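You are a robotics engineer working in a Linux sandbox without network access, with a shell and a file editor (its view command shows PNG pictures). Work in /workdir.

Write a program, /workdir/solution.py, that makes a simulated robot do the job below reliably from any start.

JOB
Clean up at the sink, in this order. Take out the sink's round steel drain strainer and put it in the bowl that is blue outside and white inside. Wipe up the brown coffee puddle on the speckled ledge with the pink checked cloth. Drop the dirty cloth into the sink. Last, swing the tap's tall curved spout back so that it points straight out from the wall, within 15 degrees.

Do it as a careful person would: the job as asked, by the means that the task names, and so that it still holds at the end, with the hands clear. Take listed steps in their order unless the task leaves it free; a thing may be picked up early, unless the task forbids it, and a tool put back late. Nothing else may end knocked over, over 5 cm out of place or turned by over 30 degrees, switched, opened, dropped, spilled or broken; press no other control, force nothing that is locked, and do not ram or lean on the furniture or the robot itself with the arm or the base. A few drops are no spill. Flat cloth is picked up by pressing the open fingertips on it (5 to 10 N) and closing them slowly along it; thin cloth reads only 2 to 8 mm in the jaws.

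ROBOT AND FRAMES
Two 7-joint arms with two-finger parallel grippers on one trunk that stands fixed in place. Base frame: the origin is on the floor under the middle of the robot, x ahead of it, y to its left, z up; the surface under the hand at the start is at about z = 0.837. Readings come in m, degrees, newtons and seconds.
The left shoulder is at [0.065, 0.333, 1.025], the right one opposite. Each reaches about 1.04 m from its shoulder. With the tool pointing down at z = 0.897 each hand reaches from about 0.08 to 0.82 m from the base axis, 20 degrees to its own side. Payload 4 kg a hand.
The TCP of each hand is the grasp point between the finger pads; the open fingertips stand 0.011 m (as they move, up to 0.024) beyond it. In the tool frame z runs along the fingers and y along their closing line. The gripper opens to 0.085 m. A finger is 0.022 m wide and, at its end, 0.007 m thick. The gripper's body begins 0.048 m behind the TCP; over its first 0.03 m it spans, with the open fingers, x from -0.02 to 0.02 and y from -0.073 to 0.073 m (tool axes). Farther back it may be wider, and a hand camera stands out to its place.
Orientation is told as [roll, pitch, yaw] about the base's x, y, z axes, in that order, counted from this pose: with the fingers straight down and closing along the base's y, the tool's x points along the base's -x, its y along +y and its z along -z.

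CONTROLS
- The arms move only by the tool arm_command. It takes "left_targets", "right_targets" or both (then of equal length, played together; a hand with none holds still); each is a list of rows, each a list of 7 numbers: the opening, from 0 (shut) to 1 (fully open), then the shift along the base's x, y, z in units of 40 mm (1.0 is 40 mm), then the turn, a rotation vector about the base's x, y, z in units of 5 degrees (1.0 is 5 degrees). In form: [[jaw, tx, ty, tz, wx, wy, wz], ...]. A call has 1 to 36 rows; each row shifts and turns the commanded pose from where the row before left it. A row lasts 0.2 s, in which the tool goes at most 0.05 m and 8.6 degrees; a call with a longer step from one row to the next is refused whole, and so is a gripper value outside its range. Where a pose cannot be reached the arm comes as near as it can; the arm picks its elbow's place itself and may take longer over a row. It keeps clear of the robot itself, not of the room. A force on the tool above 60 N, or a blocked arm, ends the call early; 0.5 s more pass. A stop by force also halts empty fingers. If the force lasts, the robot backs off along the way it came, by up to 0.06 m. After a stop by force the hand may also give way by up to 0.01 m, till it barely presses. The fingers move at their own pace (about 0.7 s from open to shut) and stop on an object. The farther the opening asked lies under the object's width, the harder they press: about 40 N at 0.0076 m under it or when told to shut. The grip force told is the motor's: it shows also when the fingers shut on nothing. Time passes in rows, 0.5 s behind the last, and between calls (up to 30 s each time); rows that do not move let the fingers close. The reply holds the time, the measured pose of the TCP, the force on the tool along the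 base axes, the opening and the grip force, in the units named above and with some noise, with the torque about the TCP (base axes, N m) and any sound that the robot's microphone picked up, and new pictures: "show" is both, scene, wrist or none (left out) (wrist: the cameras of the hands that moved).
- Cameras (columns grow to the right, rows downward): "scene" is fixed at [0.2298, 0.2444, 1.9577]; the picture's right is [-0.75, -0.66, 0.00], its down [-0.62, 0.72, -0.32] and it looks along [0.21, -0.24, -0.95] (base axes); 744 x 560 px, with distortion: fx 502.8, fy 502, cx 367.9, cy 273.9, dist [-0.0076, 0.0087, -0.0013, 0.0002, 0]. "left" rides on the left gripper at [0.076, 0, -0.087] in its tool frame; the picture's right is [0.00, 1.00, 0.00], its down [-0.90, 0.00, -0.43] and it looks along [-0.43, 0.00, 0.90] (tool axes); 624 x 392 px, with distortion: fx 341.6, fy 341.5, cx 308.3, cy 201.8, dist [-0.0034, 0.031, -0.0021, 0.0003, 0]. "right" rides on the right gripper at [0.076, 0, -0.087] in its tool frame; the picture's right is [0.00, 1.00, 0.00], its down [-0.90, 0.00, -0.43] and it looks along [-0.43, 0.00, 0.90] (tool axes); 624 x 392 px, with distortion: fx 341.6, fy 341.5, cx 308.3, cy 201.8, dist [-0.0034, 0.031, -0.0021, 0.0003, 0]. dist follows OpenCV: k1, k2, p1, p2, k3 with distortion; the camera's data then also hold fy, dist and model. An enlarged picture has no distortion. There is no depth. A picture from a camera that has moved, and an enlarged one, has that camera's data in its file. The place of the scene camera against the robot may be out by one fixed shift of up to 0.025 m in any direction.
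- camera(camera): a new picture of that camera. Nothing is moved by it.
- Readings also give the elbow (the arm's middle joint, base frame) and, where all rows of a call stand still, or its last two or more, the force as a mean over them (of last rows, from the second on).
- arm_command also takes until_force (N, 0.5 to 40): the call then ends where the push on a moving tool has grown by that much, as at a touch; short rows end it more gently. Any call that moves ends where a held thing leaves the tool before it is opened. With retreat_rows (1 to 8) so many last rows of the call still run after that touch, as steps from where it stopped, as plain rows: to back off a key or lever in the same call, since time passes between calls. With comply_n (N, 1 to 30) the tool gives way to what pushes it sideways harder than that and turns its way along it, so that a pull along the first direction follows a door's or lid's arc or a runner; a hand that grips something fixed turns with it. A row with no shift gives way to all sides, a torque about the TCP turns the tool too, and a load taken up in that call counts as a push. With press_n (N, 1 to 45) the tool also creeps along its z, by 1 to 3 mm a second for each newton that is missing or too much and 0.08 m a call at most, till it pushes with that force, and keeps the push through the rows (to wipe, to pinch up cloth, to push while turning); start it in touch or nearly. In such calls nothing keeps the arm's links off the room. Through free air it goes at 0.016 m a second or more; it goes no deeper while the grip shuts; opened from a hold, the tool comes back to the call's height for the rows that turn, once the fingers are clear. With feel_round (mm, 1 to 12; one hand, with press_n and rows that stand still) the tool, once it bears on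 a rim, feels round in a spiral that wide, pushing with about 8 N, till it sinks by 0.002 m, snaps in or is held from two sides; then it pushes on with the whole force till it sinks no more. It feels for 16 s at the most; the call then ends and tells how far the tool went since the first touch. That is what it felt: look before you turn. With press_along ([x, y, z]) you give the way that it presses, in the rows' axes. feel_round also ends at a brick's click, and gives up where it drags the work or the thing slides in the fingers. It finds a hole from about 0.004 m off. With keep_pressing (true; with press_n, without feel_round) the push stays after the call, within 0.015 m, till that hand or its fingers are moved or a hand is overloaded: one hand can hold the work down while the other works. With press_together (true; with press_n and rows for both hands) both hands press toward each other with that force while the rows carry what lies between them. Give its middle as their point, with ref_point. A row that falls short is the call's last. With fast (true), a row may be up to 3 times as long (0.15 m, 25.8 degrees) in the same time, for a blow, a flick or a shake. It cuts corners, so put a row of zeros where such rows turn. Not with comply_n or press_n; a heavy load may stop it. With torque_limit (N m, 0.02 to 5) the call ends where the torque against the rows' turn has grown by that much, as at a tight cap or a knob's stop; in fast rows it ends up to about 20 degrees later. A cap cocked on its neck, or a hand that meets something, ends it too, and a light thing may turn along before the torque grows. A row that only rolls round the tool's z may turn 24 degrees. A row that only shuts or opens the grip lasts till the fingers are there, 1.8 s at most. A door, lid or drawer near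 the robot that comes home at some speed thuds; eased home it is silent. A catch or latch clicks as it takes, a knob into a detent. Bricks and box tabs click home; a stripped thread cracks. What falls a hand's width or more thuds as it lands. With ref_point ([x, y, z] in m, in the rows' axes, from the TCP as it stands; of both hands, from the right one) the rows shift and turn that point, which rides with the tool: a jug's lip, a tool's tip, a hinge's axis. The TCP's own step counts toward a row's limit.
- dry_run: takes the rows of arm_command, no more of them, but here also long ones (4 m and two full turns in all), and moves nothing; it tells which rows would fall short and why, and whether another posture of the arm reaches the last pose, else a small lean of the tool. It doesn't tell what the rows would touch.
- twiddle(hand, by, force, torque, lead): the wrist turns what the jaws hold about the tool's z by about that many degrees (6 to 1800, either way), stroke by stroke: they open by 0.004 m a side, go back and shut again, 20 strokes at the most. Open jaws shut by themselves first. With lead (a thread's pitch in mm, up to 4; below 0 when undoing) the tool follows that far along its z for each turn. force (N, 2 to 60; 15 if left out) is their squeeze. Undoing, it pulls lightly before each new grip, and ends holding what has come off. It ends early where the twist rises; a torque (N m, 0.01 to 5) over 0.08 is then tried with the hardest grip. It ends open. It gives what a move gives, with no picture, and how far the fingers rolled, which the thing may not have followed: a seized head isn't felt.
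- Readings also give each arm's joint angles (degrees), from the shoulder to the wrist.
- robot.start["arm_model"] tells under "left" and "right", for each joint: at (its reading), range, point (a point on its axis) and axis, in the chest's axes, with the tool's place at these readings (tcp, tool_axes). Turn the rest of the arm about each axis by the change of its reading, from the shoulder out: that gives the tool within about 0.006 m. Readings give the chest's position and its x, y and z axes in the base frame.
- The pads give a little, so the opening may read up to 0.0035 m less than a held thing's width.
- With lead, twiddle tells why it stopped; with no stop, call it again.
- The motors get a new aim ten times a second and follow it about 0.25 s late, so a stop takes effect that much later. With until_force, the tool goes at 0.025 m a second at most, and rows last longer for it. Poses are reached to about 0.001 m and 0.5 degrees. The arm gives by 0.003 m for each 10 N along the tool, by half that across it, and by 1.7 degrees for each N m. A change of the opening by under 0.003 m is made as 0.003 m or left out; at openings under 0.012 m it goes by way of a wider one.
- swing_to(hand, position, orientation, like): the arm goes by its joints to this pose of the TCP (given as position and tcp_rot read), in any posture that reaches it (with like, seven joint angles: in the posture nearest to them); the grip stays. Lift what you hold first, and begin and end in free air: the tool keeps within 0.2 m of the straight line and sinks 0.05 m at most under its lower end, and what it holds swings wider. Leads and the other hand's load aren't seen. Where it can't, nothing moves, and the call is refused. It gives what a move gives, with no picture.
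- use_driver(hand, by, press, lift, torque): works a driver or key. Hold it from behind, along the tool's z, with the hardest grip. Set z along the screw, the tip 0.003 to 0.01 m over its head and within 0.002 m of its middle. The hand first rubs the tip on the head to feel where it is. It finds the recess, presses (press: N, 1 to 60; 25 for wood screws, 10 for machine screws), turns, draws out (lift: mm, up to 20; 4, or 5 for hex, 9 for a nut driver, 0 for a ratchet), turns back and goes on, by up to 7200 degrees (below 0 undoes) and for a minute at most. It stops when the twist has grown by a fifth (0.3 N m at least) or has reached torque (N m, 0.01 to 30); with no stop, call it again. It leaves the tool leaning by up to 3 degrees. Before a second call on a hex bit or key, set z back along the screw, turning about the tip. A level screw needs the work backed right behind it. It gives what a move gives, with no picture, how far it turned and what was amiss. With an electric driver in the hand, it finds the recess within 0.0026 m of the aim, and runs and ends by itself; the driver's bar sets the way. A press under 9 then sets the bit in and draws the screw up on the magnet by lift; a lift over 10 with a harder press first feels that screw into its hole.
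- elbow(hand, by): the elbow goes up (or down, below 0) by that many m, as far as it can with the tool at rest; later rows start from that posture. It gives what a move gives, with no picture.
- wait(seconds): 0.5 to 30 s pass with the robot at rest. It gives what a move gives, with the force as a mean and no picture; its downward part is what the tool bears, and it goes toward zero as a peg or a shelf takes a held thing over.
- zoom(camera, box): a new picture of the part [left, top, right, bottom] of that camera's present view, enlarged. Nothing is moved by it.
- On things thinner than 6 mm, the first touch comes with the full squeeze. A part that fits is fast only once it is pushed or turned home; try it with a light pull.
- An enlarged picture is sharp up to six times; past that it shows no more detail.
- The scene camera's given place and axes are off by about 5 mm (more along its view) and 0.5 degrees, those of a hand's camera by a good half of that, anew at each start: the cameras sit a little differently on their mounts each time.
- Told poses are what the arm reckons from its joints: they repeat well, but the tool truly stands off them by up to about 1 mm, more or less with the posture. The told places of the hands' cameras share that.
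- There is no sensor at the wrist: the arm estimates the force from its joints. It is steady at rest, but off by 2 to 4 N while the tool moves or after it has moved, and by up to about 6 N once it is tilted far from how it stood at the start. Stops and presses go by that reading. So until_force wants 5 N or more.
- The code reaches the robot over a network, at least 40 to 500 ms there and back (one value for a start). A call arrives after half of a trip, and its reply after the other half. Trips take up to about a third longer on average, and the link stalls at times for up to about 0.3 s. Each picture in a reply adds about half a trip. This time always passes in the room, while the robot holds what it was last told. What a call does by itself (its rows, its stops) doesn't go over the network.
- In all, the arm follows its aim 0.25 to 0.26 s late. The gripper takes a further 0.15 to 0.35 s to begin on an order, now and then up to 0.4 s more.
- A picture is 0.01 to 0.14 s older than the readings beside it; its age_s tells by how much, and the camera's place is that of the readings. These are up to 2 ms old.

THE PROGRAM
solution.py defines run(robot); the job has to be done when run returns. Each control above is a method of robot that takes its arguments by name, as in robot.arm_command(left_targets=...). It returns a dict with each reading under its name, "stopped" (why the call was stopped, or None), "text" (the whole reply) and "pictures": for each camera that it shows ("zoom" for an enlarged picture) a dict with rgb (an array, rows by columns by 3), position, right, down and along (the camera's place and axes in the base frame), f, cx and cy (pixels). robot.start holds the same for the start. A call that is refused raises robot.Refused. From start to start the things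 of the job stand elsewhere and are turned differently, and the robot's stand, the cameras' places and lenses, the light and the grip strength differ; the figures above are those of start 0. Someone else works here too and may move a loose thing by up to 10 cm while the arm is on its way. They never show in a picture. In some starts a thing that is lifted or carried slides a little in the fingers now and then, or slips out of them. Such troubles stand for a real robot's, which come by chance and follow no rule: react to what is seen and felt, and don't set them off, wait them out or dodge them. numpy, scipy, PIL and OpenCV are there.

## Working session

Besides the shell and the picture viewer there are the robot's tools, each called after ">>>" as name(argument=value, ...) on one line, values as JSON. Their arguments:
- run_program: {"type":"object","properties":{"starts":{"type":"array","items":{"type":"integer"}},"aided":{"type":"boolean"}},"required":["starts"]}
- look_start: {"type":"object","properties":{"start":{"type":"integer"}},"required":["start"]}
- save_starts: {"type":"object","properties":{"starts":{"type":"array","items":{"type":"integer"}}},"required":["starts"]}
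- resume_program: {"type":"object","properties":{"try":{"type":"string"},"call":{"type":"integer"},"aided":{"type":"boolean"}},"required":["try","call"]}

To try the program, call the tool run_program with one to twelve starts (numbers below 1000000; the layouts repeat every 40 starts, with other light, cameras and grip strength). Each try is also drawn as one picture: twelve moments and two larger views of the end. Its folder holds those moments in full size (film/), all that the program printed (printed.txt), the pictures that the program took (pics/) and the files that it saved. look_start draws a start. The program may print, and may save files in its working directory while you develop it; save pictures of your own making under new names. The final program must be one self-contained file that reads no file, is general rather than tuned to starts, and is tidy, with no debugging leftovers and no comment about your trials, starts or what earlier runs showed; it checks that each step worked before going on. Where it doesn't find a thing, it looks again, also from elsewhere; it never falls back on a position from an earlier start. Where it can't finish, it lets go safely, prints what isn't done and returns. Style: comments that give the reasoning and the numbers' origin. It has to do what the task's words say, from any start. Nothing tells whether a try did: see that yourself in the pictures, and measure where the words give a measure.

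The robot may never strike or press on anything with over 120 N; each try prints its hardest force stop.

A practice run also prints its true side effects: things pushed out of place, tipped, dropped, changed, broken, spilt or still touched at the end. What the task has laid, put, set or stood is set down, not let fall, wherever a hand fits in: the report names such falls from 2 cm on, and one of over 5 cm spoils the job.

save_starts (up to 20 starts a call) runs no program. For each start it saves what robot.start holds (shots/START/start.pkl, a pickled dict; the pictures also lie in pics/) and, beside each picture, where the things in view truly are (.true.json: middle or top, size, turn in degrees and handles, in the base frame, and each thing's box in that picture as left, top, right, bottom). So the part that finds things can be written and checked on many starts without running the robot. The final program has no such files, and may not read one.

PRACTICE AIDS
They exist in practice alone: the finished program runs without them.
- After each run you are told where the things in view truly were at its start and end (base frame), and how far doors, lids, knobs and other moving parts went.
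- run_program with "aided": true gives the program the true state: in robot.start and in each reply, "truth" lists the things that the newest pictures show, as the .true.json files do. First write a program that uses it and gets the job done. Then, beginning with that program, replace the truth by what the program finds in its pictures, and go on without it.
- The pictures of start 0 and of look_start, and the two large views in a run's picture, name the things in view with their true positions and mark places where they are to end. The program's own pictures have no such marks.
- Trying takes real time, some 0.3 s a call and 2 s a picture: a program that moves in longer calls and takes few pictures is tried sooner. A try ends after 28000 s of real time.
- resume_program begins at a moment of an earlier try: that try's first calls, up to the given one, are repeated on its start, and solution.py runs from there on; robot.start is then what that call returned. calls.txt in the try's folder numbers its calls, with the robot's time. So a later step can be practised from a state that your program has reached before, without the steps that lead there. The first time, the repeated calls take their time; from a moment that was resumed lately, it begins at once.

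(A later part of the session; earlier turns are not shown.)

>>> run_program(starts=[68,69,70,71,72,73,74,75], aided=true)

```text
start 68: the program ran to its end; ended at 133 s after 60 calls; force stops 0; side effects: none; picture: runs/025_start68/film.png
truly, at the start (base frame, m): sink strainer middle [0.793, 0.201, 0.62], turned -78.0 degrees; cereal bowl middle [0.301, -0.09, 0.871], turned -99.0 degrees; checked cloth middle [0.562, 0.113, 0.847], its own corners [[0.491, 0.063, 0.848], [0.487, 0.145, 0.842], [0.487, 0.147, 0.855], [0.484, 0.08, 0.852]], 19% lying open; sink top [0.789, 0.204, 0.643], turned -90.0 degrees; tap spout middle [0.999, 0.203, 1.075], turned to 45.0 degrees (shut 0.0, open 60.0)
truly, at the end (base frame, m): sink strainer middle [0.793, 0.201, 0.62], turned -78.0 degrees; cereal bowl middle [0.301, -0.09, 0.871], turned -99.0 degrees; checked cloth middle [0.778, 0.189, 0.658], its own corners [[0.806, 0.23, 0.644], [0.763, 0.183, 0.642], [0.73, 0.232, 0.646], [0.76, 0.222, 0.649]], 14% lying open; sink top [0.789, 0.204, 0.643], turned -90.0 degrees; tap spout middle [0.999, 0.203, 1.075], turned to 45.0 degrees (shut 0.0, open 60.0); tap nozzle middle [0.878, 0.101, 1.048], turned to -0.0 degrees (shut 0.0, open 28.0); tap lever middle [0.959, 0.205, 0.96], turned to 0.0 degrees (shut 0.0, open 90.0); cleaner spray trigger middle [0.37, -0.836, 1.014], turned to -0.0 degrees (shut 0.0, open 22.0); cleaner spray head middle [0.392, -0.845, 0.953], turned -20.0 degrees; nozzle cap middle [0.415, -0.951, 1.031], turned -110.0 degrees; sponge middle [0.29, -0.741, 0.853]; cleaner spray bottle middle [0.41, -0.851, 0.921], turned -20.0 degrees; sink plug middle [0.405, -0.741, 0.851], turned -90.0 degrees; mug middle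 [0.288, -0.844, 0.884], turned 70.0 degrees
truly, parts that move: tap spout turns from 0 (shut) to 60 (open) degrees: 45 at the start, 45 to 45 on the way, 45 at the end; tap nozzle turns from 0 (shut) to 28 (open) degrees: -0 at the start, -0 to -0 on the way, -0 at the end; tap lever turns from 0 (shut) to 90 (open) degrees: 0 at the start, 0 to 0 on the way, 0 at the end; cleaner spray trigger turns from 0 (shut) to 22 (open) degrees: -0 at the start, -0 to -0 on the way, -0 at the end
Done: find the sink
Done: put the strainer in the bowl
DROP at move 2 row 6 of 12 hand [0.34  0.116 0.948] gap 0.0
Trying again: the held thing left the tool
DROP at move 5 row 10 of 12 hand [0.337 0.125 0.892] gap 0.0044
Trying again: the held thing left the tool
Done: wipe up the puddle
Done: drop the cloth into the sink
Done: swing the spout straight

start 69: the program ran to its end; ended at 177 s after 71 calls; force stops 0; side effects: none; picture: runs/025_start69/film.png
truly, at the start (base frame, m): sink strainer middle [0.793, 0.301, 0.62], turned -78.0 degrees; cereal bowl middle [0.377, -0.063, 0.871], turned -78.0 degrees; checked cloth middle [0.562, 0.213, 0.847], its own corners [[0.491, 0.163, 0.848], [0.487, 0.245, 0.842], [0.487, 0.247, 0.855], [0.484, 0.18, 0.852]], 19% lying open; sink top [0.789, 0.304, 0.643], turned -90.0 degrees; tap spout middle [0.999, 0.303, 1.075], turned to 45.0 degrees (shut 0.0, open 60.0)
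truly, at the end (base frame, m): cereal bowl middle [0.377, -0.063, 0.871], turned -78.0 degrees; checked cloth middle [0.784, 0.293, 0.654], its own corners [[0.71, 0.261, 0.654], [0.715, 0.323, 0.648], [0.717, 0.337, 0.658], [0.705, 0.276, 0.663]], 17% lying open; sink top [0.789, 0.304, 0.643], turned -90.0 degrees; tap spout middle [0.999, 0.303, 1.075], turned to 45.0 degrees (shut 0.0, open 60.0); tap nozzle middle [0.878, 0.201, 1.048], turned to -0.0 degrees (shut 0.0, open 28.0); tap lever middle [0.959, 0.306, 0.96], turned to 0.0 degrees (shut 0.0, open 90.0); cleaner spray trigger middle [0.402, -0.77, 1.014], turned to -0.0 degrees (shut 0.0, open 22.0); cleaner spray head middle [0.424, -0.778, 0.953], turned -20.0 degrees; tap hose middle [0.956, 0.27, 1.183], turned to -0.0 degrees (shut 0.0, open 22.0); nozzle cap middle [0.447, -0.885, 1.031], turned -110.0 degrees; sponge middle [0.322, -0.675, 0.853]; cleaner spray bottle middle [0.442, -0.785, 0.921], turned -20.0 degrees; mug middle [0.32, -0.778, 0.884], turned 70.0 degrees; sink plug middle [0.437, -0.675, 0.851], turned -90.0 degrees
truly, parts that move: tap spout turns from 0 (shut) to 60 (open) degrees: 45 at the start, 45 to 45 on the way, 45 at the end; tap nozzle turns from 0 (shut) to 28 (open) degrees: -0 at the start, -0 to -0 on the way, -0 at the end; tap hose turns from 0 (shut) to 22 (open) degrees: -0 at the start, -0 to -0 on the way, -0 at the end; tap lever turns from 0 (shut) to 90 (open) degrees: 0 at the start, 0 to 0 on the way, 0 at the end; top counter drawer slides from 0 (shut) to 380 (open) mm: 0 at the start, 0 to 0 on the way, 0 at the end; cleaner spray trigger turns from 0 (shut) to 22 (open) degrees: -0 at the start, -0 to -0 on the way, -0 at the end
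Done: find the sink
Done: put the strainer in the bowl
DROP at move 2 row 7 of 12 hand [0.344 0.222 0.92 ] gap 0.0
Trying again: the held thing left the tool
DROP at move 5 row 9 of 12 hand [0.345 0.252 0.892] gap 0.0
Trying again: the held thing left the tool
Done: wipe up the puddle
Done: drop the cloth into the sink
Done: swing the spout straight

start 70: the program ran to its end; ended at 145 s after 63 calls; force stops 0; side effects: none; picture: runs/025_start70/film.png
truly, at the start (base frame, m): sink strainer middle [0.843, 0.301, 0.62], turned -78.0 degrees; cereal bowl middle [0.415, -0.229, 0.871], turned 139.0 degrees; checked cloth middle [0.612, 0.213, 0.847], its own corners [[0.541, 0.163, 0.848], [0.537, 0.245, 0.842], [0.537, 0.247, 0.855], [0.534, 0.18, 0.852]], 19% lying open; sink top [0.839, 0.304, 0.643], turned -90.0 degrees; tap spout middle [1.049, 0.303, 1.075], turned to 45.0 degrees (shut 0.0, open 60.0)
truly, at the end (base frame, m): cereal bowl middle [0.415, -0.229, 0.871], turned 139.0 degrees; checked cloth middle [0.829, 0.307, 0.655], its own corners [[0.753, 0.281, 0.65], [0.766, 0.346, 0.653], [0.763, 0.347, 0.669], [0.75, 0.289, 0.66]], 16% lying open; sink top [0.839, 0.304, 0.643], turned -90.0 degrees; tap spout middle [1.049, 0.303, 1.075], turned to 45.0 degrees (shut 0.0, open 60.0); tap nozzle middle [0.928, 0.201, 1.048], turned to -0.0 degrees (shut 0.0, open 28.0); tap lever middle [1.009, 0.305, 0.96], turned to 0.0 degrees (shut 0.0, open 90.0); cleaner spray trigger middle [0.42, -0.729, 1.014], turned to -0.0 degrees (shut 0.0, open 22.0); cleaner spray head middle [0.442, -0.737, 0.953], turned -20.0 degrees; tap hose middle [1.006, 0.27, 1.183], turned to -0.0 degrees (shut 0.0, open 22.0); nozzle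 cap middle [0.465, -0.843, 1.031], turned -110.0 degrees; mug middle [0.338, -0.735, 0.884], turned 70.0 degrees; cleaner spray bottle middle [0.46, -0.743, 0.921], turned -20.0 degrees; sponge middle [0.34, -0.633, 0.853]; washing-up liquid middle [0.465, -0.843, 0.935], turned -110.0 degrees; sink plug middle [0.455, -0.633, 0.851], turned -90.0 degrees; tumbler middle [0.34, -0.85, 0.883], turned -90.0 degrees
truly, parts that move: tap spout turns from 0 (shut) to 60 (open) degrees: 45 at the start, 45 to 45 on the way, 45 at the end; cleaner spray trigger turns from 0 (shut) to 22 (open) degrees: -0 at the start, -0 to -0 on the way, -0 at the end; tap nozzle turns from 0 (shut) to 28 (open) degrees: -0 at the start, -0 to -0 on the way, -0 at the end; tap hose turns from 0 (shut) to 22 (open) degrees: -0 at the start, -0 to -0 on the way, -0 at the end; tap lever turns from 0 (shut) to 90 (open) degrees: 0 at the start, 0 to 0 on the way, 0 at the end; top counter drawer slides from 0 (shut) to 380 (open) mm: 0 at the start, 0 to 0 on the way, 0 at the end; left sink cupboard door turns from 0 (shut) to 80 (open) degrees: 0 at the start, 0 to 0 on the way, 0 at the end
Done: find the sink
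Done: put the strainer in the bowl
DROP at move 2 row 5 of 12 hand [0.385 0.215 0.975] gap 0.0
Trying again: the held thing left the tool
DROP at move 4 row 10 of 12 hand [0.609 0.31  0.917] gap 0.0
Trying again: the held thing left the tool
Done: wipe up the puddle
Done: drop the cloth into the sink
Done: swing the spout straight

start 71: the program ran to its end; ended at 180 s after 64 calls; force stops 0; side effects: none; picture: runs/025_start71/film.png
truly, at the start (base frame, m): sink strainer middle [0.793, 0.301, 0.62], turned -78.0 degrees; cereal bowl middle [0.378, -0.216, 0.871], turned -115.0 degrees; checked cloth middle [0.562, 0.213, 0.847], its own corners [[0.491, 0.163, 0.848], [0.487, 0.245, 0.842], [0.487, 0.247, 0.855], [0.484, 0.18, 0.852]], 19% lying open; sink top [0.789, 0.304, 0.643], turned -90.0 degrees
truly, at the end (base frame, m): cereal bowl middle [0.378, -0.216, 0.871], turned -115.0 degrees; checked cloth middle [0.783, 0.305, 0.654], its own corners [[0.711, 0.271, 0.653], [0.715, 0.335, 0.647], [0.713, 0.34, 0.66], [0.706, 0.281, 0.663]], 17% lying open; sink top [0.789, 0.304, 0.643], turned -90.0 degrees; tap nozzle middle [0.878, 0.201, 1.048], turned to -0.0 degrees (shut 0.0, open 28.0); cleaner spray head middle [0.392, -0.736, 0.953], turned -20.0 degrees; cleaner spray trigger middle [0.37, -0.728, 1.014], turned to -0.0 degrees (shut 0.0, open 22.0); nozzle cap middle [0.415, -0.843, 1.031], turned -110.0 degrees; cleaner spray bottle middle [0.41, -0.743, 0.921], turned -20.0 degrees; mug middle [0.288, -0.736, 0.884], turned 70.0 degrees; sponge middle [0.29, -0.633, 0.853]; washing-up liquid middle [0.415, -0.843, 0.935], turned -110.0 degrees; sink plug middle [0.405, -0.633, 0.851], turned -90.0 degrees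; tumbler middle [0.29, -0.85, 0.883], turned -90.0 degrees
truly, parts that move: tap nozzle turns from 0 (shut) to 28 (open) degrees: -0 at the start, -0 to -0 on the way, -0 at the end; cleaner spray trigger turns from 0 (shut) to 22 (open) degrees: -0 at the start, -0 to -0 on the way, -0 at the end
Done: find the sink
Done: put the strainer in the bowl
DROP at move 2 row 7 of 12 hand [0.344 0.213 0.92 ] gap 0.0
Trying again: the held thing left the tool
DROP at move 6 row 4 of 11 hand [0.528 0.292 0.972] gap 0.0
Trying again: the held thing left the tool
Done: wipe up the puddle
Done: drop the cloth into the sink
Done: swing the spout straight

start 72: the program ran to its end; ended at 157 s after 65 calls; force stops 0; side effects: none; picture: runs/025_start72/film.png
truly, at the start (base frame, m): sink strainer middle [0.793, 0.301, 0.62], turned -78.0 degrees; cereal bowl middle [0.319, -0.166, 0.871], turned 160.0 degrees; checked cloth middle [0.562, 0.213, 0.847], its own corners [[0.491, 0.163, 0.848], [0.487, 0.245, 0.842], [0.487, 0.247, 0.855], [0.484, 0.18, 0.852]], 19% lying open; sink top [0.789, 0.304, 0.643], turned -90.0 degrees; tap spout middle [0.999, 0.303, 1.075], turned to 45.0 degrees (shut 0.0, open 60.0)
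truly, at the end (base frame, m): cereal bowl middle [0.319, -0.166, 0.871], turned 160.0 degrees; checked cloth middle [0.782, 0.303, 0.654], its own corners [[0.713, 0.261, 0.651], [0.71, 0.33, 0.65], [0.715, 0.341, 0.658], [0.705, 0.284, 0.66]], 16% lying open; sink top [0.789, 0.304, 0.643], turned -90.0 degrees; tap spout middle [0.999, 0.303, 1.075], turned to 45.0 degrees (shut 0.0, open 60.0); tap nozzle middle [0.878, 0.201, 1.048], turned to -0.0 degrees (shut 0.0, open 28.0); cleaner spray head middle [0.392, -0.727, 0.953], turned -20.0 degrees; cleaner spray trigger middle [0.37, -0.718, 1.014], turned to -0.0 degrees (shut 0.0, open 22.0); tap lever middle [0.959, 0.305, 0.96], turned to 0.0 degrees (shut 0.0, open 90.0); nozzle cap middle [0.415, -0.833, 1.031], turned -110.0 degrees; tap hose middle [0.956, 0.27, 1.183], turned to -0.0 degrees (shut 0.0, open 22.0); cleaner spray bottle middle [0.41, -0.733, 0.921], turned -20.0 degrees; mug middle [0.288, -0.726, 0.884], turned 70.0 degrees; sponge middle [0.29, -0.623, 0.853]; washing-up liquid middle [0.415, -0.833, 0.935], turned -110.0 degrees; sink plug middle [0.405, -0.623, 0.851], turned -90.0 degrees; tumbler middle [0.29, -0.84, 0.883], turned -90.0 degrees
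truly, parts that move: tap spout turns from 0 (shut) to 60 (open) degrees: 45 at the start, 45 to 45 on the way, 45 at the end; cleaner spray trigger turns from 0 (shut) to 22 (open) degrees: -0 at the start, -0 to -0 on the way, -0 at the end; tap nozzle turns from 0 (shut) to 28 (open) degrees: -0 at the start, -0 to -0 on the way, -0 at the end; tap hose turns from 0 (shut) to 22 (open) degrees: -0 at the start, -0 to -0 on the way, -0 at the end; tap lever turns from 0 (shut) to 90 (open) degrees: 0 at the start, 0 to 0 on the way, 0 at the end; top counter drawer slides from 0 (shut) to 380 (open) mm: 0 at the start, 0 to 0 on the way, 0 at the end; left sink cupboard door turns from 0 (shut) to 80 (open) degrees: 0 at the start, 0 to 0 on the way, 0 at the end
Done: find the sink
Done: put the strainer in the bowl
DROP at move 1 row 2 of 5 hand [0.553 0.212 0.913] gap 0.0
Trying again: the held thing left the tool
DROP at move 3 row 5 of 12 hand [0.341 0.213 0.974] gap 0.0
Trying again: the held thing left the tool
Done: wipe up the puddle
Done: drop the cloth into the sink
Done: swing the spout straight

start 73: the program ran to its end; ended at 127 s after 60 calls; force stops 0; side effects: none; picture: runs/025_start73/film.png
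truly, at the start (base frame, m): sink strainer middle [0.793, 0.251, 0.62], turned -78.0 degrees; cereal bowl middle [0.369, -0.019, 0.871], turned -127.0 degrees; checked cloth middle [0.562, 0.163, 0.847], its own corners [[0.491, 0.113, 0.848], [0.487, 0.195, 0.842], [0.487, 0.197, 0.855], [0.484, 0.13, 0.852]], 19% lying open; sink top [0.789, 0.254, 0.643], turned -90.0 degrees; tap spout middle [0.999, 0.253, 1.075], turned to 45.0 degrees (shut 0.0, open 60.0)
truly, at the end (base frame, m): cereal bowl middle [0.369, -0.019, 0.871], turned -127.0 degrees; checked cloth middle [0.793, 0.243, 0.655], its own corners [[0.716, 0.213, 0.652], [0.729, 0.285, 0.646], [0.735, 0.288, 0.658], [0.715, 0.234, 0.662]], 17% lying open; sink top [0.789, 0.254, 0.643], turned -90.0 degrees; tap spout middle [0.999, 0.253, 1.075], turned to 45.0 degrees (shut 0.0, open 60.0); tap nozzle middle [0.878, 0.151, 1.048], turned to -0.0 degrees (shut 0.0, open 28.0); cleaner spray head middle [0.392, -0.718, 0.953], turned -20.0 degrees; cleaner spray trigger middle [0.37, -0.709, 1.014], turned to -0.0 degrees (shut 0.0, open 22.0); tap lever middle [0.959, 0.255, 0.96], turned to 0.0 degrees (shut 0.0, open 90.0); nozzle cap middle [0.415, -0.824, 1.031], turned -110.0 degrees; tap hose middle [0.956, 0.22, 1.183], turned to -0.0 degrees (shut 0.0, open 22.0); cleaner spray bottle middle [0.41, -0.724, 0.921], turned -20.0 degrees; mug middle [0.288, -0.717, 0.884], turned 70.0 degrees; sponge middle [0.29, -0.614, 0.853]; washing-up liquid middle [0.415, -0.824, 0.935], turned -110.0 degrees; sink plug middle [0.405, -0.614, 0.851], turned -90.0 degrees; tumbler middle [0.29, -0.831, 0.883], turned -90.0 degrees
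truly, parts that move: tap spout turns from 0 (shut) to 60 (open) degrees: 45 at the start, 45 to 45 on the way, 45 at the end; tap nozzle turns from 0 (shut) to 28 (open) degrees: -0 at the start, -0 to -0 on the way, -0 at the end; tap hose turns from 0 (shut) to 22 (open) degrees: -0 at the start, -0 to -0 on the way, -0 at the end; tap lever turns from 0 (shut) to 90 (open) degrees: 0 at the start, 0 to 0 on the way, 0 at the end; cleaner spray trigger turns from 0 (shut) to 22 (open) degrees: -0 at the start, -0 to -0 on the way, -0 at the end
Done: find the sink
Done: put the strainer in the bowl
DROP at move 3 row 4 of 11 hand [0.536 0.227 0.971] gap 0.0
Trying again: the held thing left the tool
DROP at move 5 row 3 of 7 hand [0.57  0.245 0.917] gap 0.0
Trying again: the held thing left the tool
Done: wipe up the puddle
Done: drop the cloth into the sink
Done: swing the spout straight

start 74: the program ran to its end; ended at 122 s after 59 calls; force stops 0; side effects: none; picture: runs/025_start74/film.png
truly, at the start (base frame, m): sink strainer middle [0.793, 0.251, 0.62], turned -78.0 degrees; cereal bowl middle [0.289, -0.242, 0.871], turned 91.0 degrees; checked cloth middle [0.562, 0.163, 0.847], its own corners [[0.491, 0.113, 0.848], [0.487, 0.195, 0.842], [0.487, 0.197, 0.855], [0.484, 0.13, 0.852]], 19% lying open; sink top [0.789, 0.254, 0.643], turned -90.0 degrees; tap spout middle [0.999, 0.253, 1.075], turned to 45.0 degrees (shut 0.0, open 60.0)
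truly, at the end (base frame, m): cereal bowl middle [0.289, -0.242, 0.871], turned 91.0 degrees; checked cloth middle [0.781, 0.253, 0.654], its own corners [[0.711, 0.216, 0.651], [0.716, 0.29, 0.648], [0.715, 0.297, 0.66], [0.702, 0.235, 0.659]], 16% lying open; sink top [0.789, 0.254, 0.643], turned -90.0 degrees; tap spout middle [0.999, 0.253, 1.075], turned to 45.0 degrees (shut 0.0, open 60.0); tap nozzle middle [0.878, 0.151, 1.048], turned to -0.0 degrees (shut 0.0, open 28.0); cleaner spray head middle [0.392, -0.675, 0.953], turned -20.0 degrees; cleaner spray trigger middle [0.37, -0.666, 1.014], turned to -0.0 degrees (shut 0.0, open 22.0); tap lever middle [0.959, 0.255, 0.96], turned to 0.0 degrees (shut 0.0, open 90.0); nozzle cap middle [0.415, -0.781, 1.031], turned -110.0 degrees; tap hose middle [0.956, 0.22, 1.183], turned to -0.0 degrees (shut 0.0, open 22.0); cleaner spray bottle middle [0.41, -0.681, 0.921], turned -20.0 degrees; mug middle [0.288, -0.674, 0.884], turned 70.0 degrees; washing-up liquid middle [0.415, -0.781, 0.935], turned -110.0 degrees; sponge middle [0.29, -0.571, 0.853]; tumbler middle [0.29, -0.788, 0.883], turned -90.0 degrees; sink plug middle [0.405, -0.571, 0.851], turned -90.0 degrees
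truly, parts that move: tap spout turns from 0 (shut) to 60 (open) degrees: 45 at the start, 45 to 45 on the way, 45 at the end; tap nozzle turns from 0 (shut) to 28 (open) degrees: -0 at the start, -0 to -0 on the way, -0 at the end; tap hose turns from 0 (shut) to 22 (open) degrees: -0 at the start, -0 to -0 on the way, -0 at the end; tap lever turns from 0 (shut) to 90 (open) degrees: 0 at the start, 0 to 0 on the way, 0 at the end; top counter drawer slides from 0 (shut) to 380 (open) mm: 0 at the start, 0 to 0 on the way, 0 at the end; right sink cupboard door turns from 0 (shut) to 100 (open) degrees: 0 at the start, 0 to 0 on the way, 0 at the end; left sink cupboard door turns from 0 (shut) to 80 (open) degrees: 0 at the start, 0 to 0 on the way, 0 at the end; cleaner spray trigger turns from 0 (shut) to 22 (open) degrees: -0 at the start, -0 to -0 on the way, -0 at the end
Done: find the sink
Done: put the strainer in the bowl
DROP at move 1 row 3 of 5 hand [0.556 0.162 0.91 ] gap 0.0
Trying again: the held thing left the tool
DROP at move 4 row 6 of 11 hand [0.558 0.254 0.942] gap 0.0
Trying again: the held thing left the tool
Done: wipe up the puddle
Done: drop the cloth into the sink
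Done: swing the spout straight

start 75: the program ran to its end; ended at 143 s after 66 calls; force stops 0; side effects: none; picture: runs/025_start75/film.png
truly, at the start (base frame, m): sink strainer middle [0.793, 0.251, 0.62], turned -78.0 degrees; cereal bowl middle [0.44, -0.006, 0.871], turned 97.0 degrees; checked cloth middle [0.562, 0.163, 0.847], its own corners [[0.491, 0.113, 0.848], [0.487, 0.195, 0.842], [0.487, 0.197, 0.855], [0.484, 0.13, 0.852]], 19% lying open; sink top [0.789, 0.254, 0.643], turned -90.0 degrees; tap spout middle [0.999, 0.253, 1.075], turned to 45.0 degrees (shut 0.0, open 60.0)
truly, at the end (base frame, m): cereal bowl middle [0.44, -0.006, 0.871], turned 97.0 degrees; checked cloth middle [0.785, 0.25, 0.653], its own corners [[0.712, 0.219, 0.651], [0.722, 0.288, 0.647], [0.717, 0.291, 0.66], [0.706, 0.229, 0.656]], 17% lying open; sink top [0.789, 0.254, 0.643], turned -90.0 degrees; tap spout middle [0.999, 0.253, 1.075], turned to 45.0 degrees (shut 0.0, open 60.0); tap nozzle middle [0.878, 0.151, 1.048], turned to -0.0 degrees (shut 0.0, open 28.0); cleaner spray head middle [0.392, -0.681, 0.953], turned -20.0 degrees; cleaner spray trigger middle [0.37, -0.672, 1.014], turned to -0.0 degrees (shut 0.0, open 22.0); tap lever middle [0.959, 0.255, 0.96], turned to 0.0 degrees (shut 0.0, open 90.0); nozzle cap middle [0.415, -0.787, 1.031], turned -110.0 degrees; tap hose middle [0.956, 0.22, 1.183], turned to -0.0 degrees (shut 0.0, open 22.0); cleaner spray bottle middle [0.41, -0.687, 0.921], turned -20.0 degrees; mug middle [0.288, -0.679, 0.884], turned 70.0 degrees; washing-up liquid middle [0.415, -0.787, 0.935], turned -110.0 degrees; sponge middle [0.29, -0.577, 0.853]; tumbler middle [0.29, -0.794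, 0.883], turned -90.0 degrees; sink plug middle [0.405, -0.577, 0.851], turned -90.0 degrees
truly, parts that move: tap spout turns from 0 (shut) to 60 (open) degrees: 45 at the start, 45 to 45 on the way, 45 at the end; cleaner spray trigger turns from 0 (shut) to 22 (open) degrees: -0 at the start, -0 to -0 on the way, -0 at the end; tap nozzle turns from 0 (shut) to 28 (open) degrees: -0 at the start, -0 to -0 on the way, -0 at the end; tap hose turns from 0 (shut) to 22 (open) degrees: -0 at the start, -0 to -0 on the way, -0 at the end; tap lever turns from 0 (shut) to 90 (open) degrees: 0 at the start, 0 to 0 on the way, 0 at the end
Done: find the sink
Done: put the strainer in the bowl
DROP at move 2 row 6 of 12 hand [0.338 0.168 0.948] gap 0.0
Trying again: the held thing left the tool
DROP at move 6 row 4 of 11 hand [0.53  0.238 0.972] gap 0.0
Trying again: the held thing left the tool
Done: wipe up the puddle
Done: drop the cloth into the sink
Done: swing the spout straight
```

```bash
cd /workdir; ls; ls dev; cat dev/build.sh; wc dev/p[1-4].py; cat dev/p1.py
```

```text
dev
pics
runs
shots
solution.py
start0
a.jpg
build.sh
cloth_probe.py
dbg.py
drop_probe.py
geo.py
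lib0.py
look.pkl
m.py
mont.py
only_strainer.py
p1.py
p1_v1.py
p2.py
p3.py
p4.py
p4_v1.py
p4_v2.py
resume_patch.py
scene_0.jpg
scene_12.jpg
scene_18.jpg
scene_24.jpg
scene_30.jpg
scene_36.jpg
scene_6.jpg
show.py
summ.py
summ2.py
t1.py
t10.py
t11.py
t12.py
t13.py
t14.py
t15.py
t16.py
t17.py
t18.py
t19.py
t2.py
t20.py
t21.py
t22.py
t23.py
t24.py
t25.py
t3.py
t4.py
t5.py
t6.py
t7.py
t8.py
t9.py
vis.py
#!/bin/bash
# build.sh [final|extra files...]
cd /workdir
cat dev/p1.py dev/p2.py dev/p3.py dev/p4.py > dev/vis.py
if [ "$1" = final ]; then cp dev/vis.py solution.py; else cat dev/vis.py dev/dbg.py "$@" > solution.py; fi
python3 -c "import ast;ast.parse(open('/workdir/solution.py').read())" && wc -l solution.py
  324  1963 14276 dev/p1.py
  147   905  6973 dev/p2.py
  164   818  7201 dev/p3.py
  461  2611 22224 dev/p4.py
 1096  6297 50674 total
"""Clean up at the sink: strainer into the bowl, wipe the ledge, cloth into the
sink, spout straight.

The left arm does the work, since only it reaches the drain. Its camera rides on
the far side of the hand, where it clears the sink's front wall and looks
straight down while the fingers lean outward for reach. The right hand only
lends its camera. The scene camera may be out by 0.025 m, so it only tells where
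to look; whatever is touched is first measured with a hand camera.

Lengths are in m, angles in degrees, all in the base frame. Sizes of things were
measured in enlarged pictures; their places are always found anew.
"""

from collections import namedtuple

import cv2
import numpy as np
from scipy.ndimage import map_coordinates, median_filter
from scipy.optimize import minimize
from scipy.signal import fftconvolve
from scipy.spatial.transform import Rotation

UP = np.array([0.0, 0.0, 1.0])

# The counter's height is given with the job; the other heights hang on it.
COUNTER_Z = 0.837
DRAIN_Z = COUNTER_Z - 0.199         # the drain's flange
SINK_FLOOR_Z = DRAIN_Z + 0.005      # the floor slopes up from the drain
SINK_OPENING = np.array([0.18, 0.21])   # half sizes in x and y, about the drain
FLANGE_RADIUS = 0.0585

# The strainer is a basket with a knob on a post. Heights count from its floor.
RIM_RADIUS, RIM_WIDTH, RIM_HEIGHT = 0.043, 0.0075, 0.034
FLOOR_RADIUS = 0.0293
HOLE_RINGS = ((0.0246, 16), (0.0178, 12))   # radius, number of holes
HOLE_SIZE = 0.0037
KNOB_SIZE, KNOB_HEIGHT = 0.0108, 0.029
SEATED_Z = DRAIN_Z - 0.035          # its floor while it sits in the drain
# Fallen into the drain aslant, it wedges with its knob in the middle, however it leans.
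WEDGED_KNOB_Z, WEDGED_RIM_Z = DRAIN_Z + 0.016, DRAIN_Z + 0.019
# Where its floor may lie: seated; upright or upside down in the sink; the same on
# the counter, where it may also stand on the cloth.
FLOOR_HEIGHTS = (SEATED_Z, SINK_FLOOR_Z, SINK_FLOOR_Z + RIM_HEIGHT,
                 COUNTER_Z + 0.005, COUNTER_Z + 0.022, COUNTER_Z + 0.005 + RIM_HEIGHT)

BOWL_RADIUS, BOWL_HEIGHT, BOWL_FLOOR = 0.074, 0.068, 0.008

CLOTH_THICKNESS = 0.018             # folded, as it lies
CLOTH_FOLD = 0.003                  # a single layer of it, pinched up

# The spout's middle line as (distance from its upright axis, z, tube radius).
RISER = np.array([[0.0, z, 0.008] for z in np.linspace(1.00, 1.13, 14)])
HOSE = np.array([[np.interp(z, [0.98, 1.02, 1.05, 1.10, 1.13], [0.175, 0.165, 0.156, 0.147, 0.138]),
                  z, 0.012 if z < 1.025 else 0.008] for z in np.linspace(0.98, 1.13, 16)])

# Chance rings in the ledge's speckles score up to 0.5; a rim that is a third in view, more.
RING_SCORE = 0.55

# Where the left arm can work at all: x range, y range.
WORK_AREA = (0.15, 1.10), (-0.60, 0.62)


# --------------------------------------------------------------------- geometry

def turn(axis, degrees):
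    return Rotation.from_euler(axis, degrees, degrees=True).as_matrix()


FINGERS_DOWN = np.diag([-1.0, 1.0, -1.0])   # the tool's axes at [0, 0, 0]


def attitude(heading=0.0, lean=0.0, spin=0.0):
    """Tool axes with the fingers leaning from straight down toward a heading.

    Without spin the camera is on the side that the fingers lean to.
    """
    return turn("z", heading) @ turn("y", -lean) @ turn("z", 180 + spin) @ FINGERS_DOWN


def level(heading):
    return np.array([np.cos(np.radians(heading)), np.sin(np.radians(heading)), 0.0])


def at(place, z):
    return np.array([place[0], place[1], z])


def apart(a, b):
    """Distance seen from above."""
    return float(np.hypot(a[0] - b[0], a[1] - b[1]))


def around(place, half):
    return (place[0] - half, place[0] + half), (place[1] - half, place[1] + half)


def grid(area, z, cell):
    """Points of a level plane; rows run along x, columns along y."""
    xs, ys = (np.arange(low, high, cell) for low, high in area)
    return np.stack(np.broadcast_arrays(xs[:, None], ys[None, :], z), axis=-1)


def cell_of(points):
    return np.linalg.norm(points[0, 1] - points[0, 0])


# ----------------------------------------------------------------------- vision

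def blur(image, sigma):
    return cv2.GaussianBlur(np.asarray(image, np.float32), (0, 0), sigma)


def disc(radius):
    size = 2 * max(1, int(round(radius))) + 1
    return cv2.getStructuringElement(cv2.MORPH_ELLIPSE, (size, size))


def log_grey(rgb):
    # Logarithms make contrasts the same in light and shade; 12 damps dark grain.
    return np.log(rgb.mean(axis=-1) + 12.0)


def tint(rgb):
    """Red and blue against green, as logarithms, so brightness drops out."""
    logs = np.log(rgb + 4.0)
    return logs[..., 0] - logs[..., 1], logs[..., 2] - logs[..., 1]


class View:
    """A picture, its camera, and which of its pixels the robot leaves free."""

    def __init__(self, picture):
        self.rgb = np.asarray(picture["rgb"], np.float32)
        self.origin = np.array(picture["position"], float)
        self.axes = np.array([picture[k] for k in ("right", "down", "along")], float)
        self.focal = np.array([picture["f"], picture.get("fy", picture["f"])])
        self.centre = np.array([picture["cx"], picture["cy"]])
        self.dist = picture.get("dist", np.zeros(5))
        self.free = np.ones(self.rgb.shape[:2], np.uint8)

    def depth(self, points):
        return (points - self.origin) @ self.axes[2]

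    def project(self, points):
        local = (np.asarray(points, float) - self.origin) @ self.axes.T
        x, y = np.moveaxis(local[..., :2] / np.maximum(local[..., 2:], 1e-3), -1, 0)
        # Far outside the picture the lens polynomial would fold back into it.
        r = np.minimum(x * x + y * y, 2.0)
        k1, k2, p1, p2, k3 = self.dist
        gain = 1 + r * (k1 + r * (k2 + r * k3))
        near = r < 2.0
        u = x * gain + near * (2 * p1 * x * y + p2 * (r + 2 * x * x))
        v = y * gain + near * (2 * p2 * x * y + p1 * (r + 2 * y * y))
        return np.stack([u, v], axis=-1) * self.focal + self.centre

    def hide_balls(self, middles, radius):
        """Hides each pixel whose line of sight passes through one of the balls."""
        height, width = self.free.shape
        pixels = np.stack(np.meshgrid(np.arange(1.5, width, 4), np.arange(1.5, height, 4)), axis=-1)
        sights = ((pixels - self.centre) / self.focal) @ self.axes[:2] + self.axes[2]
        sights /= np.linalg.norm(sights, axis=-1, keepdims=True)
        toward = middles - self.origin
        tangents = np.sqrt(np.maximum((toward ** 2).sum(axis=1) - radius ** 2, 0))
        clear = (sights @ toward.T < tangents).all(axis=-1).astype(np.uint8)
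        self.free &= cv2.resize(clear, (width, height), interpolation=cv2.INTER_NEAREST)

    def hide_hull(self, corners):
        pixels = np.clip(self.project(corners), -5000, 5000).astype(np.int32)
        cv2.fillConvexPoly(self.free, cv2.convexHull(pixels), 0)

    def sample(self, image, points):
        """Values of a one-channel image at points in space; 0 outside the picture."""
        pixels = self.project(points)
        return map_coordinates(image, [pixels[..., 1], pixels[..., 0]], order=1, output=float)

    def plan(self, points):
        """The picture redrawn on a grid of points, and where those are seen."""
        pixels = np.clip(self.project(points), -10, 10000).astype(np.float32)
        # Where a cell covers several pixels, average them instead of picking one.
        span = cell_of(points) * self.focal[0] / max(self.depth(points.mean(axis=(0, 1))), 0.1)
        source = blur(self.rgb, 0.4 * span) if span > 1.5 else self.rgb
        rgb = cv2.remap(source, pixels, None, cv2.INTER_LINEAR, borderMode=cv2.BORDER_REPLICATE)
        return rgb, cv2.remap(self.free, pixels, None, cv2.INTER_NEAREST) > 0


def edge_field(view, points):
    """The edges on a grid as complex numbers of twice their angle, and where it is seen.

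    Only the edges' direction counts, not whether they are light or dark, because
    polished steel and glaze change their shading with every view.
    """
    rgb, seen = view.plan(points)
    gx, gy = np.gradient(blur(log_grey(rgb), 0.6))
    strength = blur(gx * gx + gy * gy, 0.8) + 0.02 ** 2     # 2 % a cell is grain
    return (blur(gx * gx - gy * gy, 0.8) + 2j * blur(gx * gy, 0.8)) / strength * seen, seen


def ring_kernel(radii, squash=1.0, heading=0.0):
    """Weights that add up the edges along rings (in cells), foreshortened along a heading."""
    reach = int(max(radii)) + 3
    x, y = np.mgrid[-reach:reach + 1, -reach:reach + 1]
    spun = (x + 1j * y + 1e-6) * np.exp(-1j * np.radians(heading))
    size = np.hypot(spun.real / squash, spun.imag)
    normal = (spun.real / squash ** 2 + 1j * spun.imag) / size
    rings = sum(np.exp(-0.5 * ((size - radius) / np.abs(normal) / 0.7) ** 2) for radius in radii)
    return rings / rings.sum() * np.exp(-2j * (np.angle(normal) + np.radians(heading)))


def ring_scores(view, points, radius):
    """For each grid point: how well edges run along a circle about it (-1 to 1).

    Speckles point all ways and stripes one way, so both add up to nothing.
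    """
    field, seen = edge_field(view, points)
    kernel = ring_kernel([radius / cell_of(points)])
    # A partly hidden circle is judged by what is seen, but a short arc cannot win.
    share = np.maximum(fftconvolve(seen, np.abs(kernel), "same"), 0.55)
    return fftconvolve(field, kernel, "same").real / share


def peaks(scores, points, count, least):
    """The best local maxima as (score, point), best first."""
    scores = scores.astype(np.float32)
    rows, cols = np.nonzero((scores >= cv2.dilate(scores, disc(8))) & (scores > least))
    order = np.argsort(-scores[rows, cols])[:count]
    return [(float(scores[rows[k], cols[k]]), points[rows[k], cols[k]]) for k in order]


def cell_size(view, z):
    """About one pixel's width on a level plane, as a grid's cell."""
    return float(np.clip((view.origin[2] - z) / view.focal[0], 0.001, 0.002))


def circle(middle, radius, count=72):
    angles = np.linspace(0, 2 * np.pi, count, endpoint=False)
    return middle + radius * np.stack([np.cos(angles), np.sin(angles), 0 * angles], axis=-1)


def roughness(view, points):
    """Typical difference in brightness between neighbours in a row of points."""
    seen = view.sample(view.free, points) > 0.99
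    steps = np.abs(np.diff(view.sample(log_grey(view.rgb), points)))[seen[1:] & seen[:-1]]
    return float(np.median(steps)) if len(steps) > 8 else np.inf


def find_drains(view, area=WORK_AREA):
    """Likely places of the drain, best first: two rings in a smooth steel floor."""
    points = grid(area, DRAIN_Z, cell_size(view, DRAIN_Z))
    scores = np.minimum(ring_scores(view, points, FLANGE_RADIUS), ring_scores(view, points, RIM_RADIUS))
    return [place for _, place in peaks(scores, points, 6, 0.5) if roughness(view, circle(place, 0.075)) < 0.06]


def blueness(view, middle):
    """How much bluer than its surroundings the bowl's edge is, over its bluest third."""
    red, blue = tint(view.rgb)
    rings = np.stack([circle(middle, r) for r in BOWL_RADIUS + np.linspace(-0.006, 0.006, 13)])
    seen = view.sample(view.free, rings).min(axis=0) > 0.99
    values = view.sample(blue - red, rings)[:, seen]
    return float(np.percentile(values.max(axis=0) - np.median(values, axis=0), 67)) if seen.any() else 0.0


def find_bowls(view, area=WORK_AREA):
    """Likely middles of the bowl's rim, best first: a ring with a smooth, pale inside."""
    z = COUNTER_Z + BOWL_HEIGHT
    points = grid(area, z, cell_size(view, z))
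    found = peaks(ring_scores(view, points, BOWL_RADIUS), points, 4, RING_SCORE)
    return [place for _, place in found if roughness(view, circle(place, 0.064)) < 0.04]


def blobs(mask, least):
    """The connected parts of a mask with at least so many cells, largest first."""
    count, labels, stats, _ = cv2.connectedComponentsWithStats(mask.astype(np.uint8))
    sizes = stats[1:count, cv2.CC_STAT_AREA]
    return [labels == k + 1 for k in np.argsort(-sizes) if sizes[k] >= least]


def is_pink(rgb):
    # The cloth reads about (0.8, 0.3); wood and coffee are as red, but lack blue.
    red, blue = tint(rgb)
    return (red > 0.35) & (blue > 0.0) & (rgb[..., 0] > 25)


def find_cloth(view, z, area=WORK_AREA):
    """The cloth's points on the plane at height z, or None."""
    cell = 0.002
    points = grid(area, z, cell)
    rgb, seen = view.plan(points)
    # Closing by 8 mm bridges its white stripes.
    mask = cv2.morphologyEx((is_pink(rgb) & seen).astype(np.uint8), cv2.MORPH_CLOSE, disc(0.008 / cell))
    parts = blobs(mask, 0.002 / cell ** 2)      # a seventh of it is enough to know it
    return points[parts[0]] if parts else None


def coffee_map(view, points):
    """Masks on a grid of the ledge: where coffee lies, and where it would be seen."""
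    rgb, seen = view.plan(points)
    cell = cell_of(points)
    rgb = blur(rgb, 0.0015 / cell)              # evens out the ledge's speckles
    seen &= cv2.dilate(is_pink(rgb).astype(np.uint8), disc(0.006 / cell)) == 0
    seen &= (rgb.min(axis=-1) < 225) & (rgb.max(axis=-1) > 30)      # neither glare nor black
    if not seen.any():
        return seen, seen
    red, blue = tint(rgb)
    brown = red - blue
    # Over the ledge's own tint, the puddle is 0.7 browner and a thin remnant 0.35;
    # the damp trace of the cloth, which dries by itself, and shadows stay under 0.2.
    return seen & (brown - np.median(brown[seen]) > 0.27), seen


def find_puddle(view, area=WORK_AREA):
    """The puddle's points, or None: the largest brown patch with speckles all round."""
    cell = 0.002
    points = grid(area, COUNTER_Z, cell)
    wet, seen = coffee_map(view, points)
    grey = log_grey(view.plan(points)[0])
    # Speckles vary along x and y alike, unlike the striped top or wood grain.
    gx, gy = np.gradient(grey)
    speckled = np.minimum(blur(np.abs(gx), 4), blur(np.abs(gy), 4)) > 0.018
    for part in blobs(wet, 0.0008 / cell ** 2):
        grown = [cv2.dilate(part.astype(np.uint8), disc(r / cell)) > 0 for r in (0.012, 0.028)]
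        border = grown[1] & ~grown[0] & seen
        if part.sum() * cell ** 2 < 0.03 and border.any() and (speckled & ~wet)[border].mean() > 0.65:
            return points[part]
    return None
```

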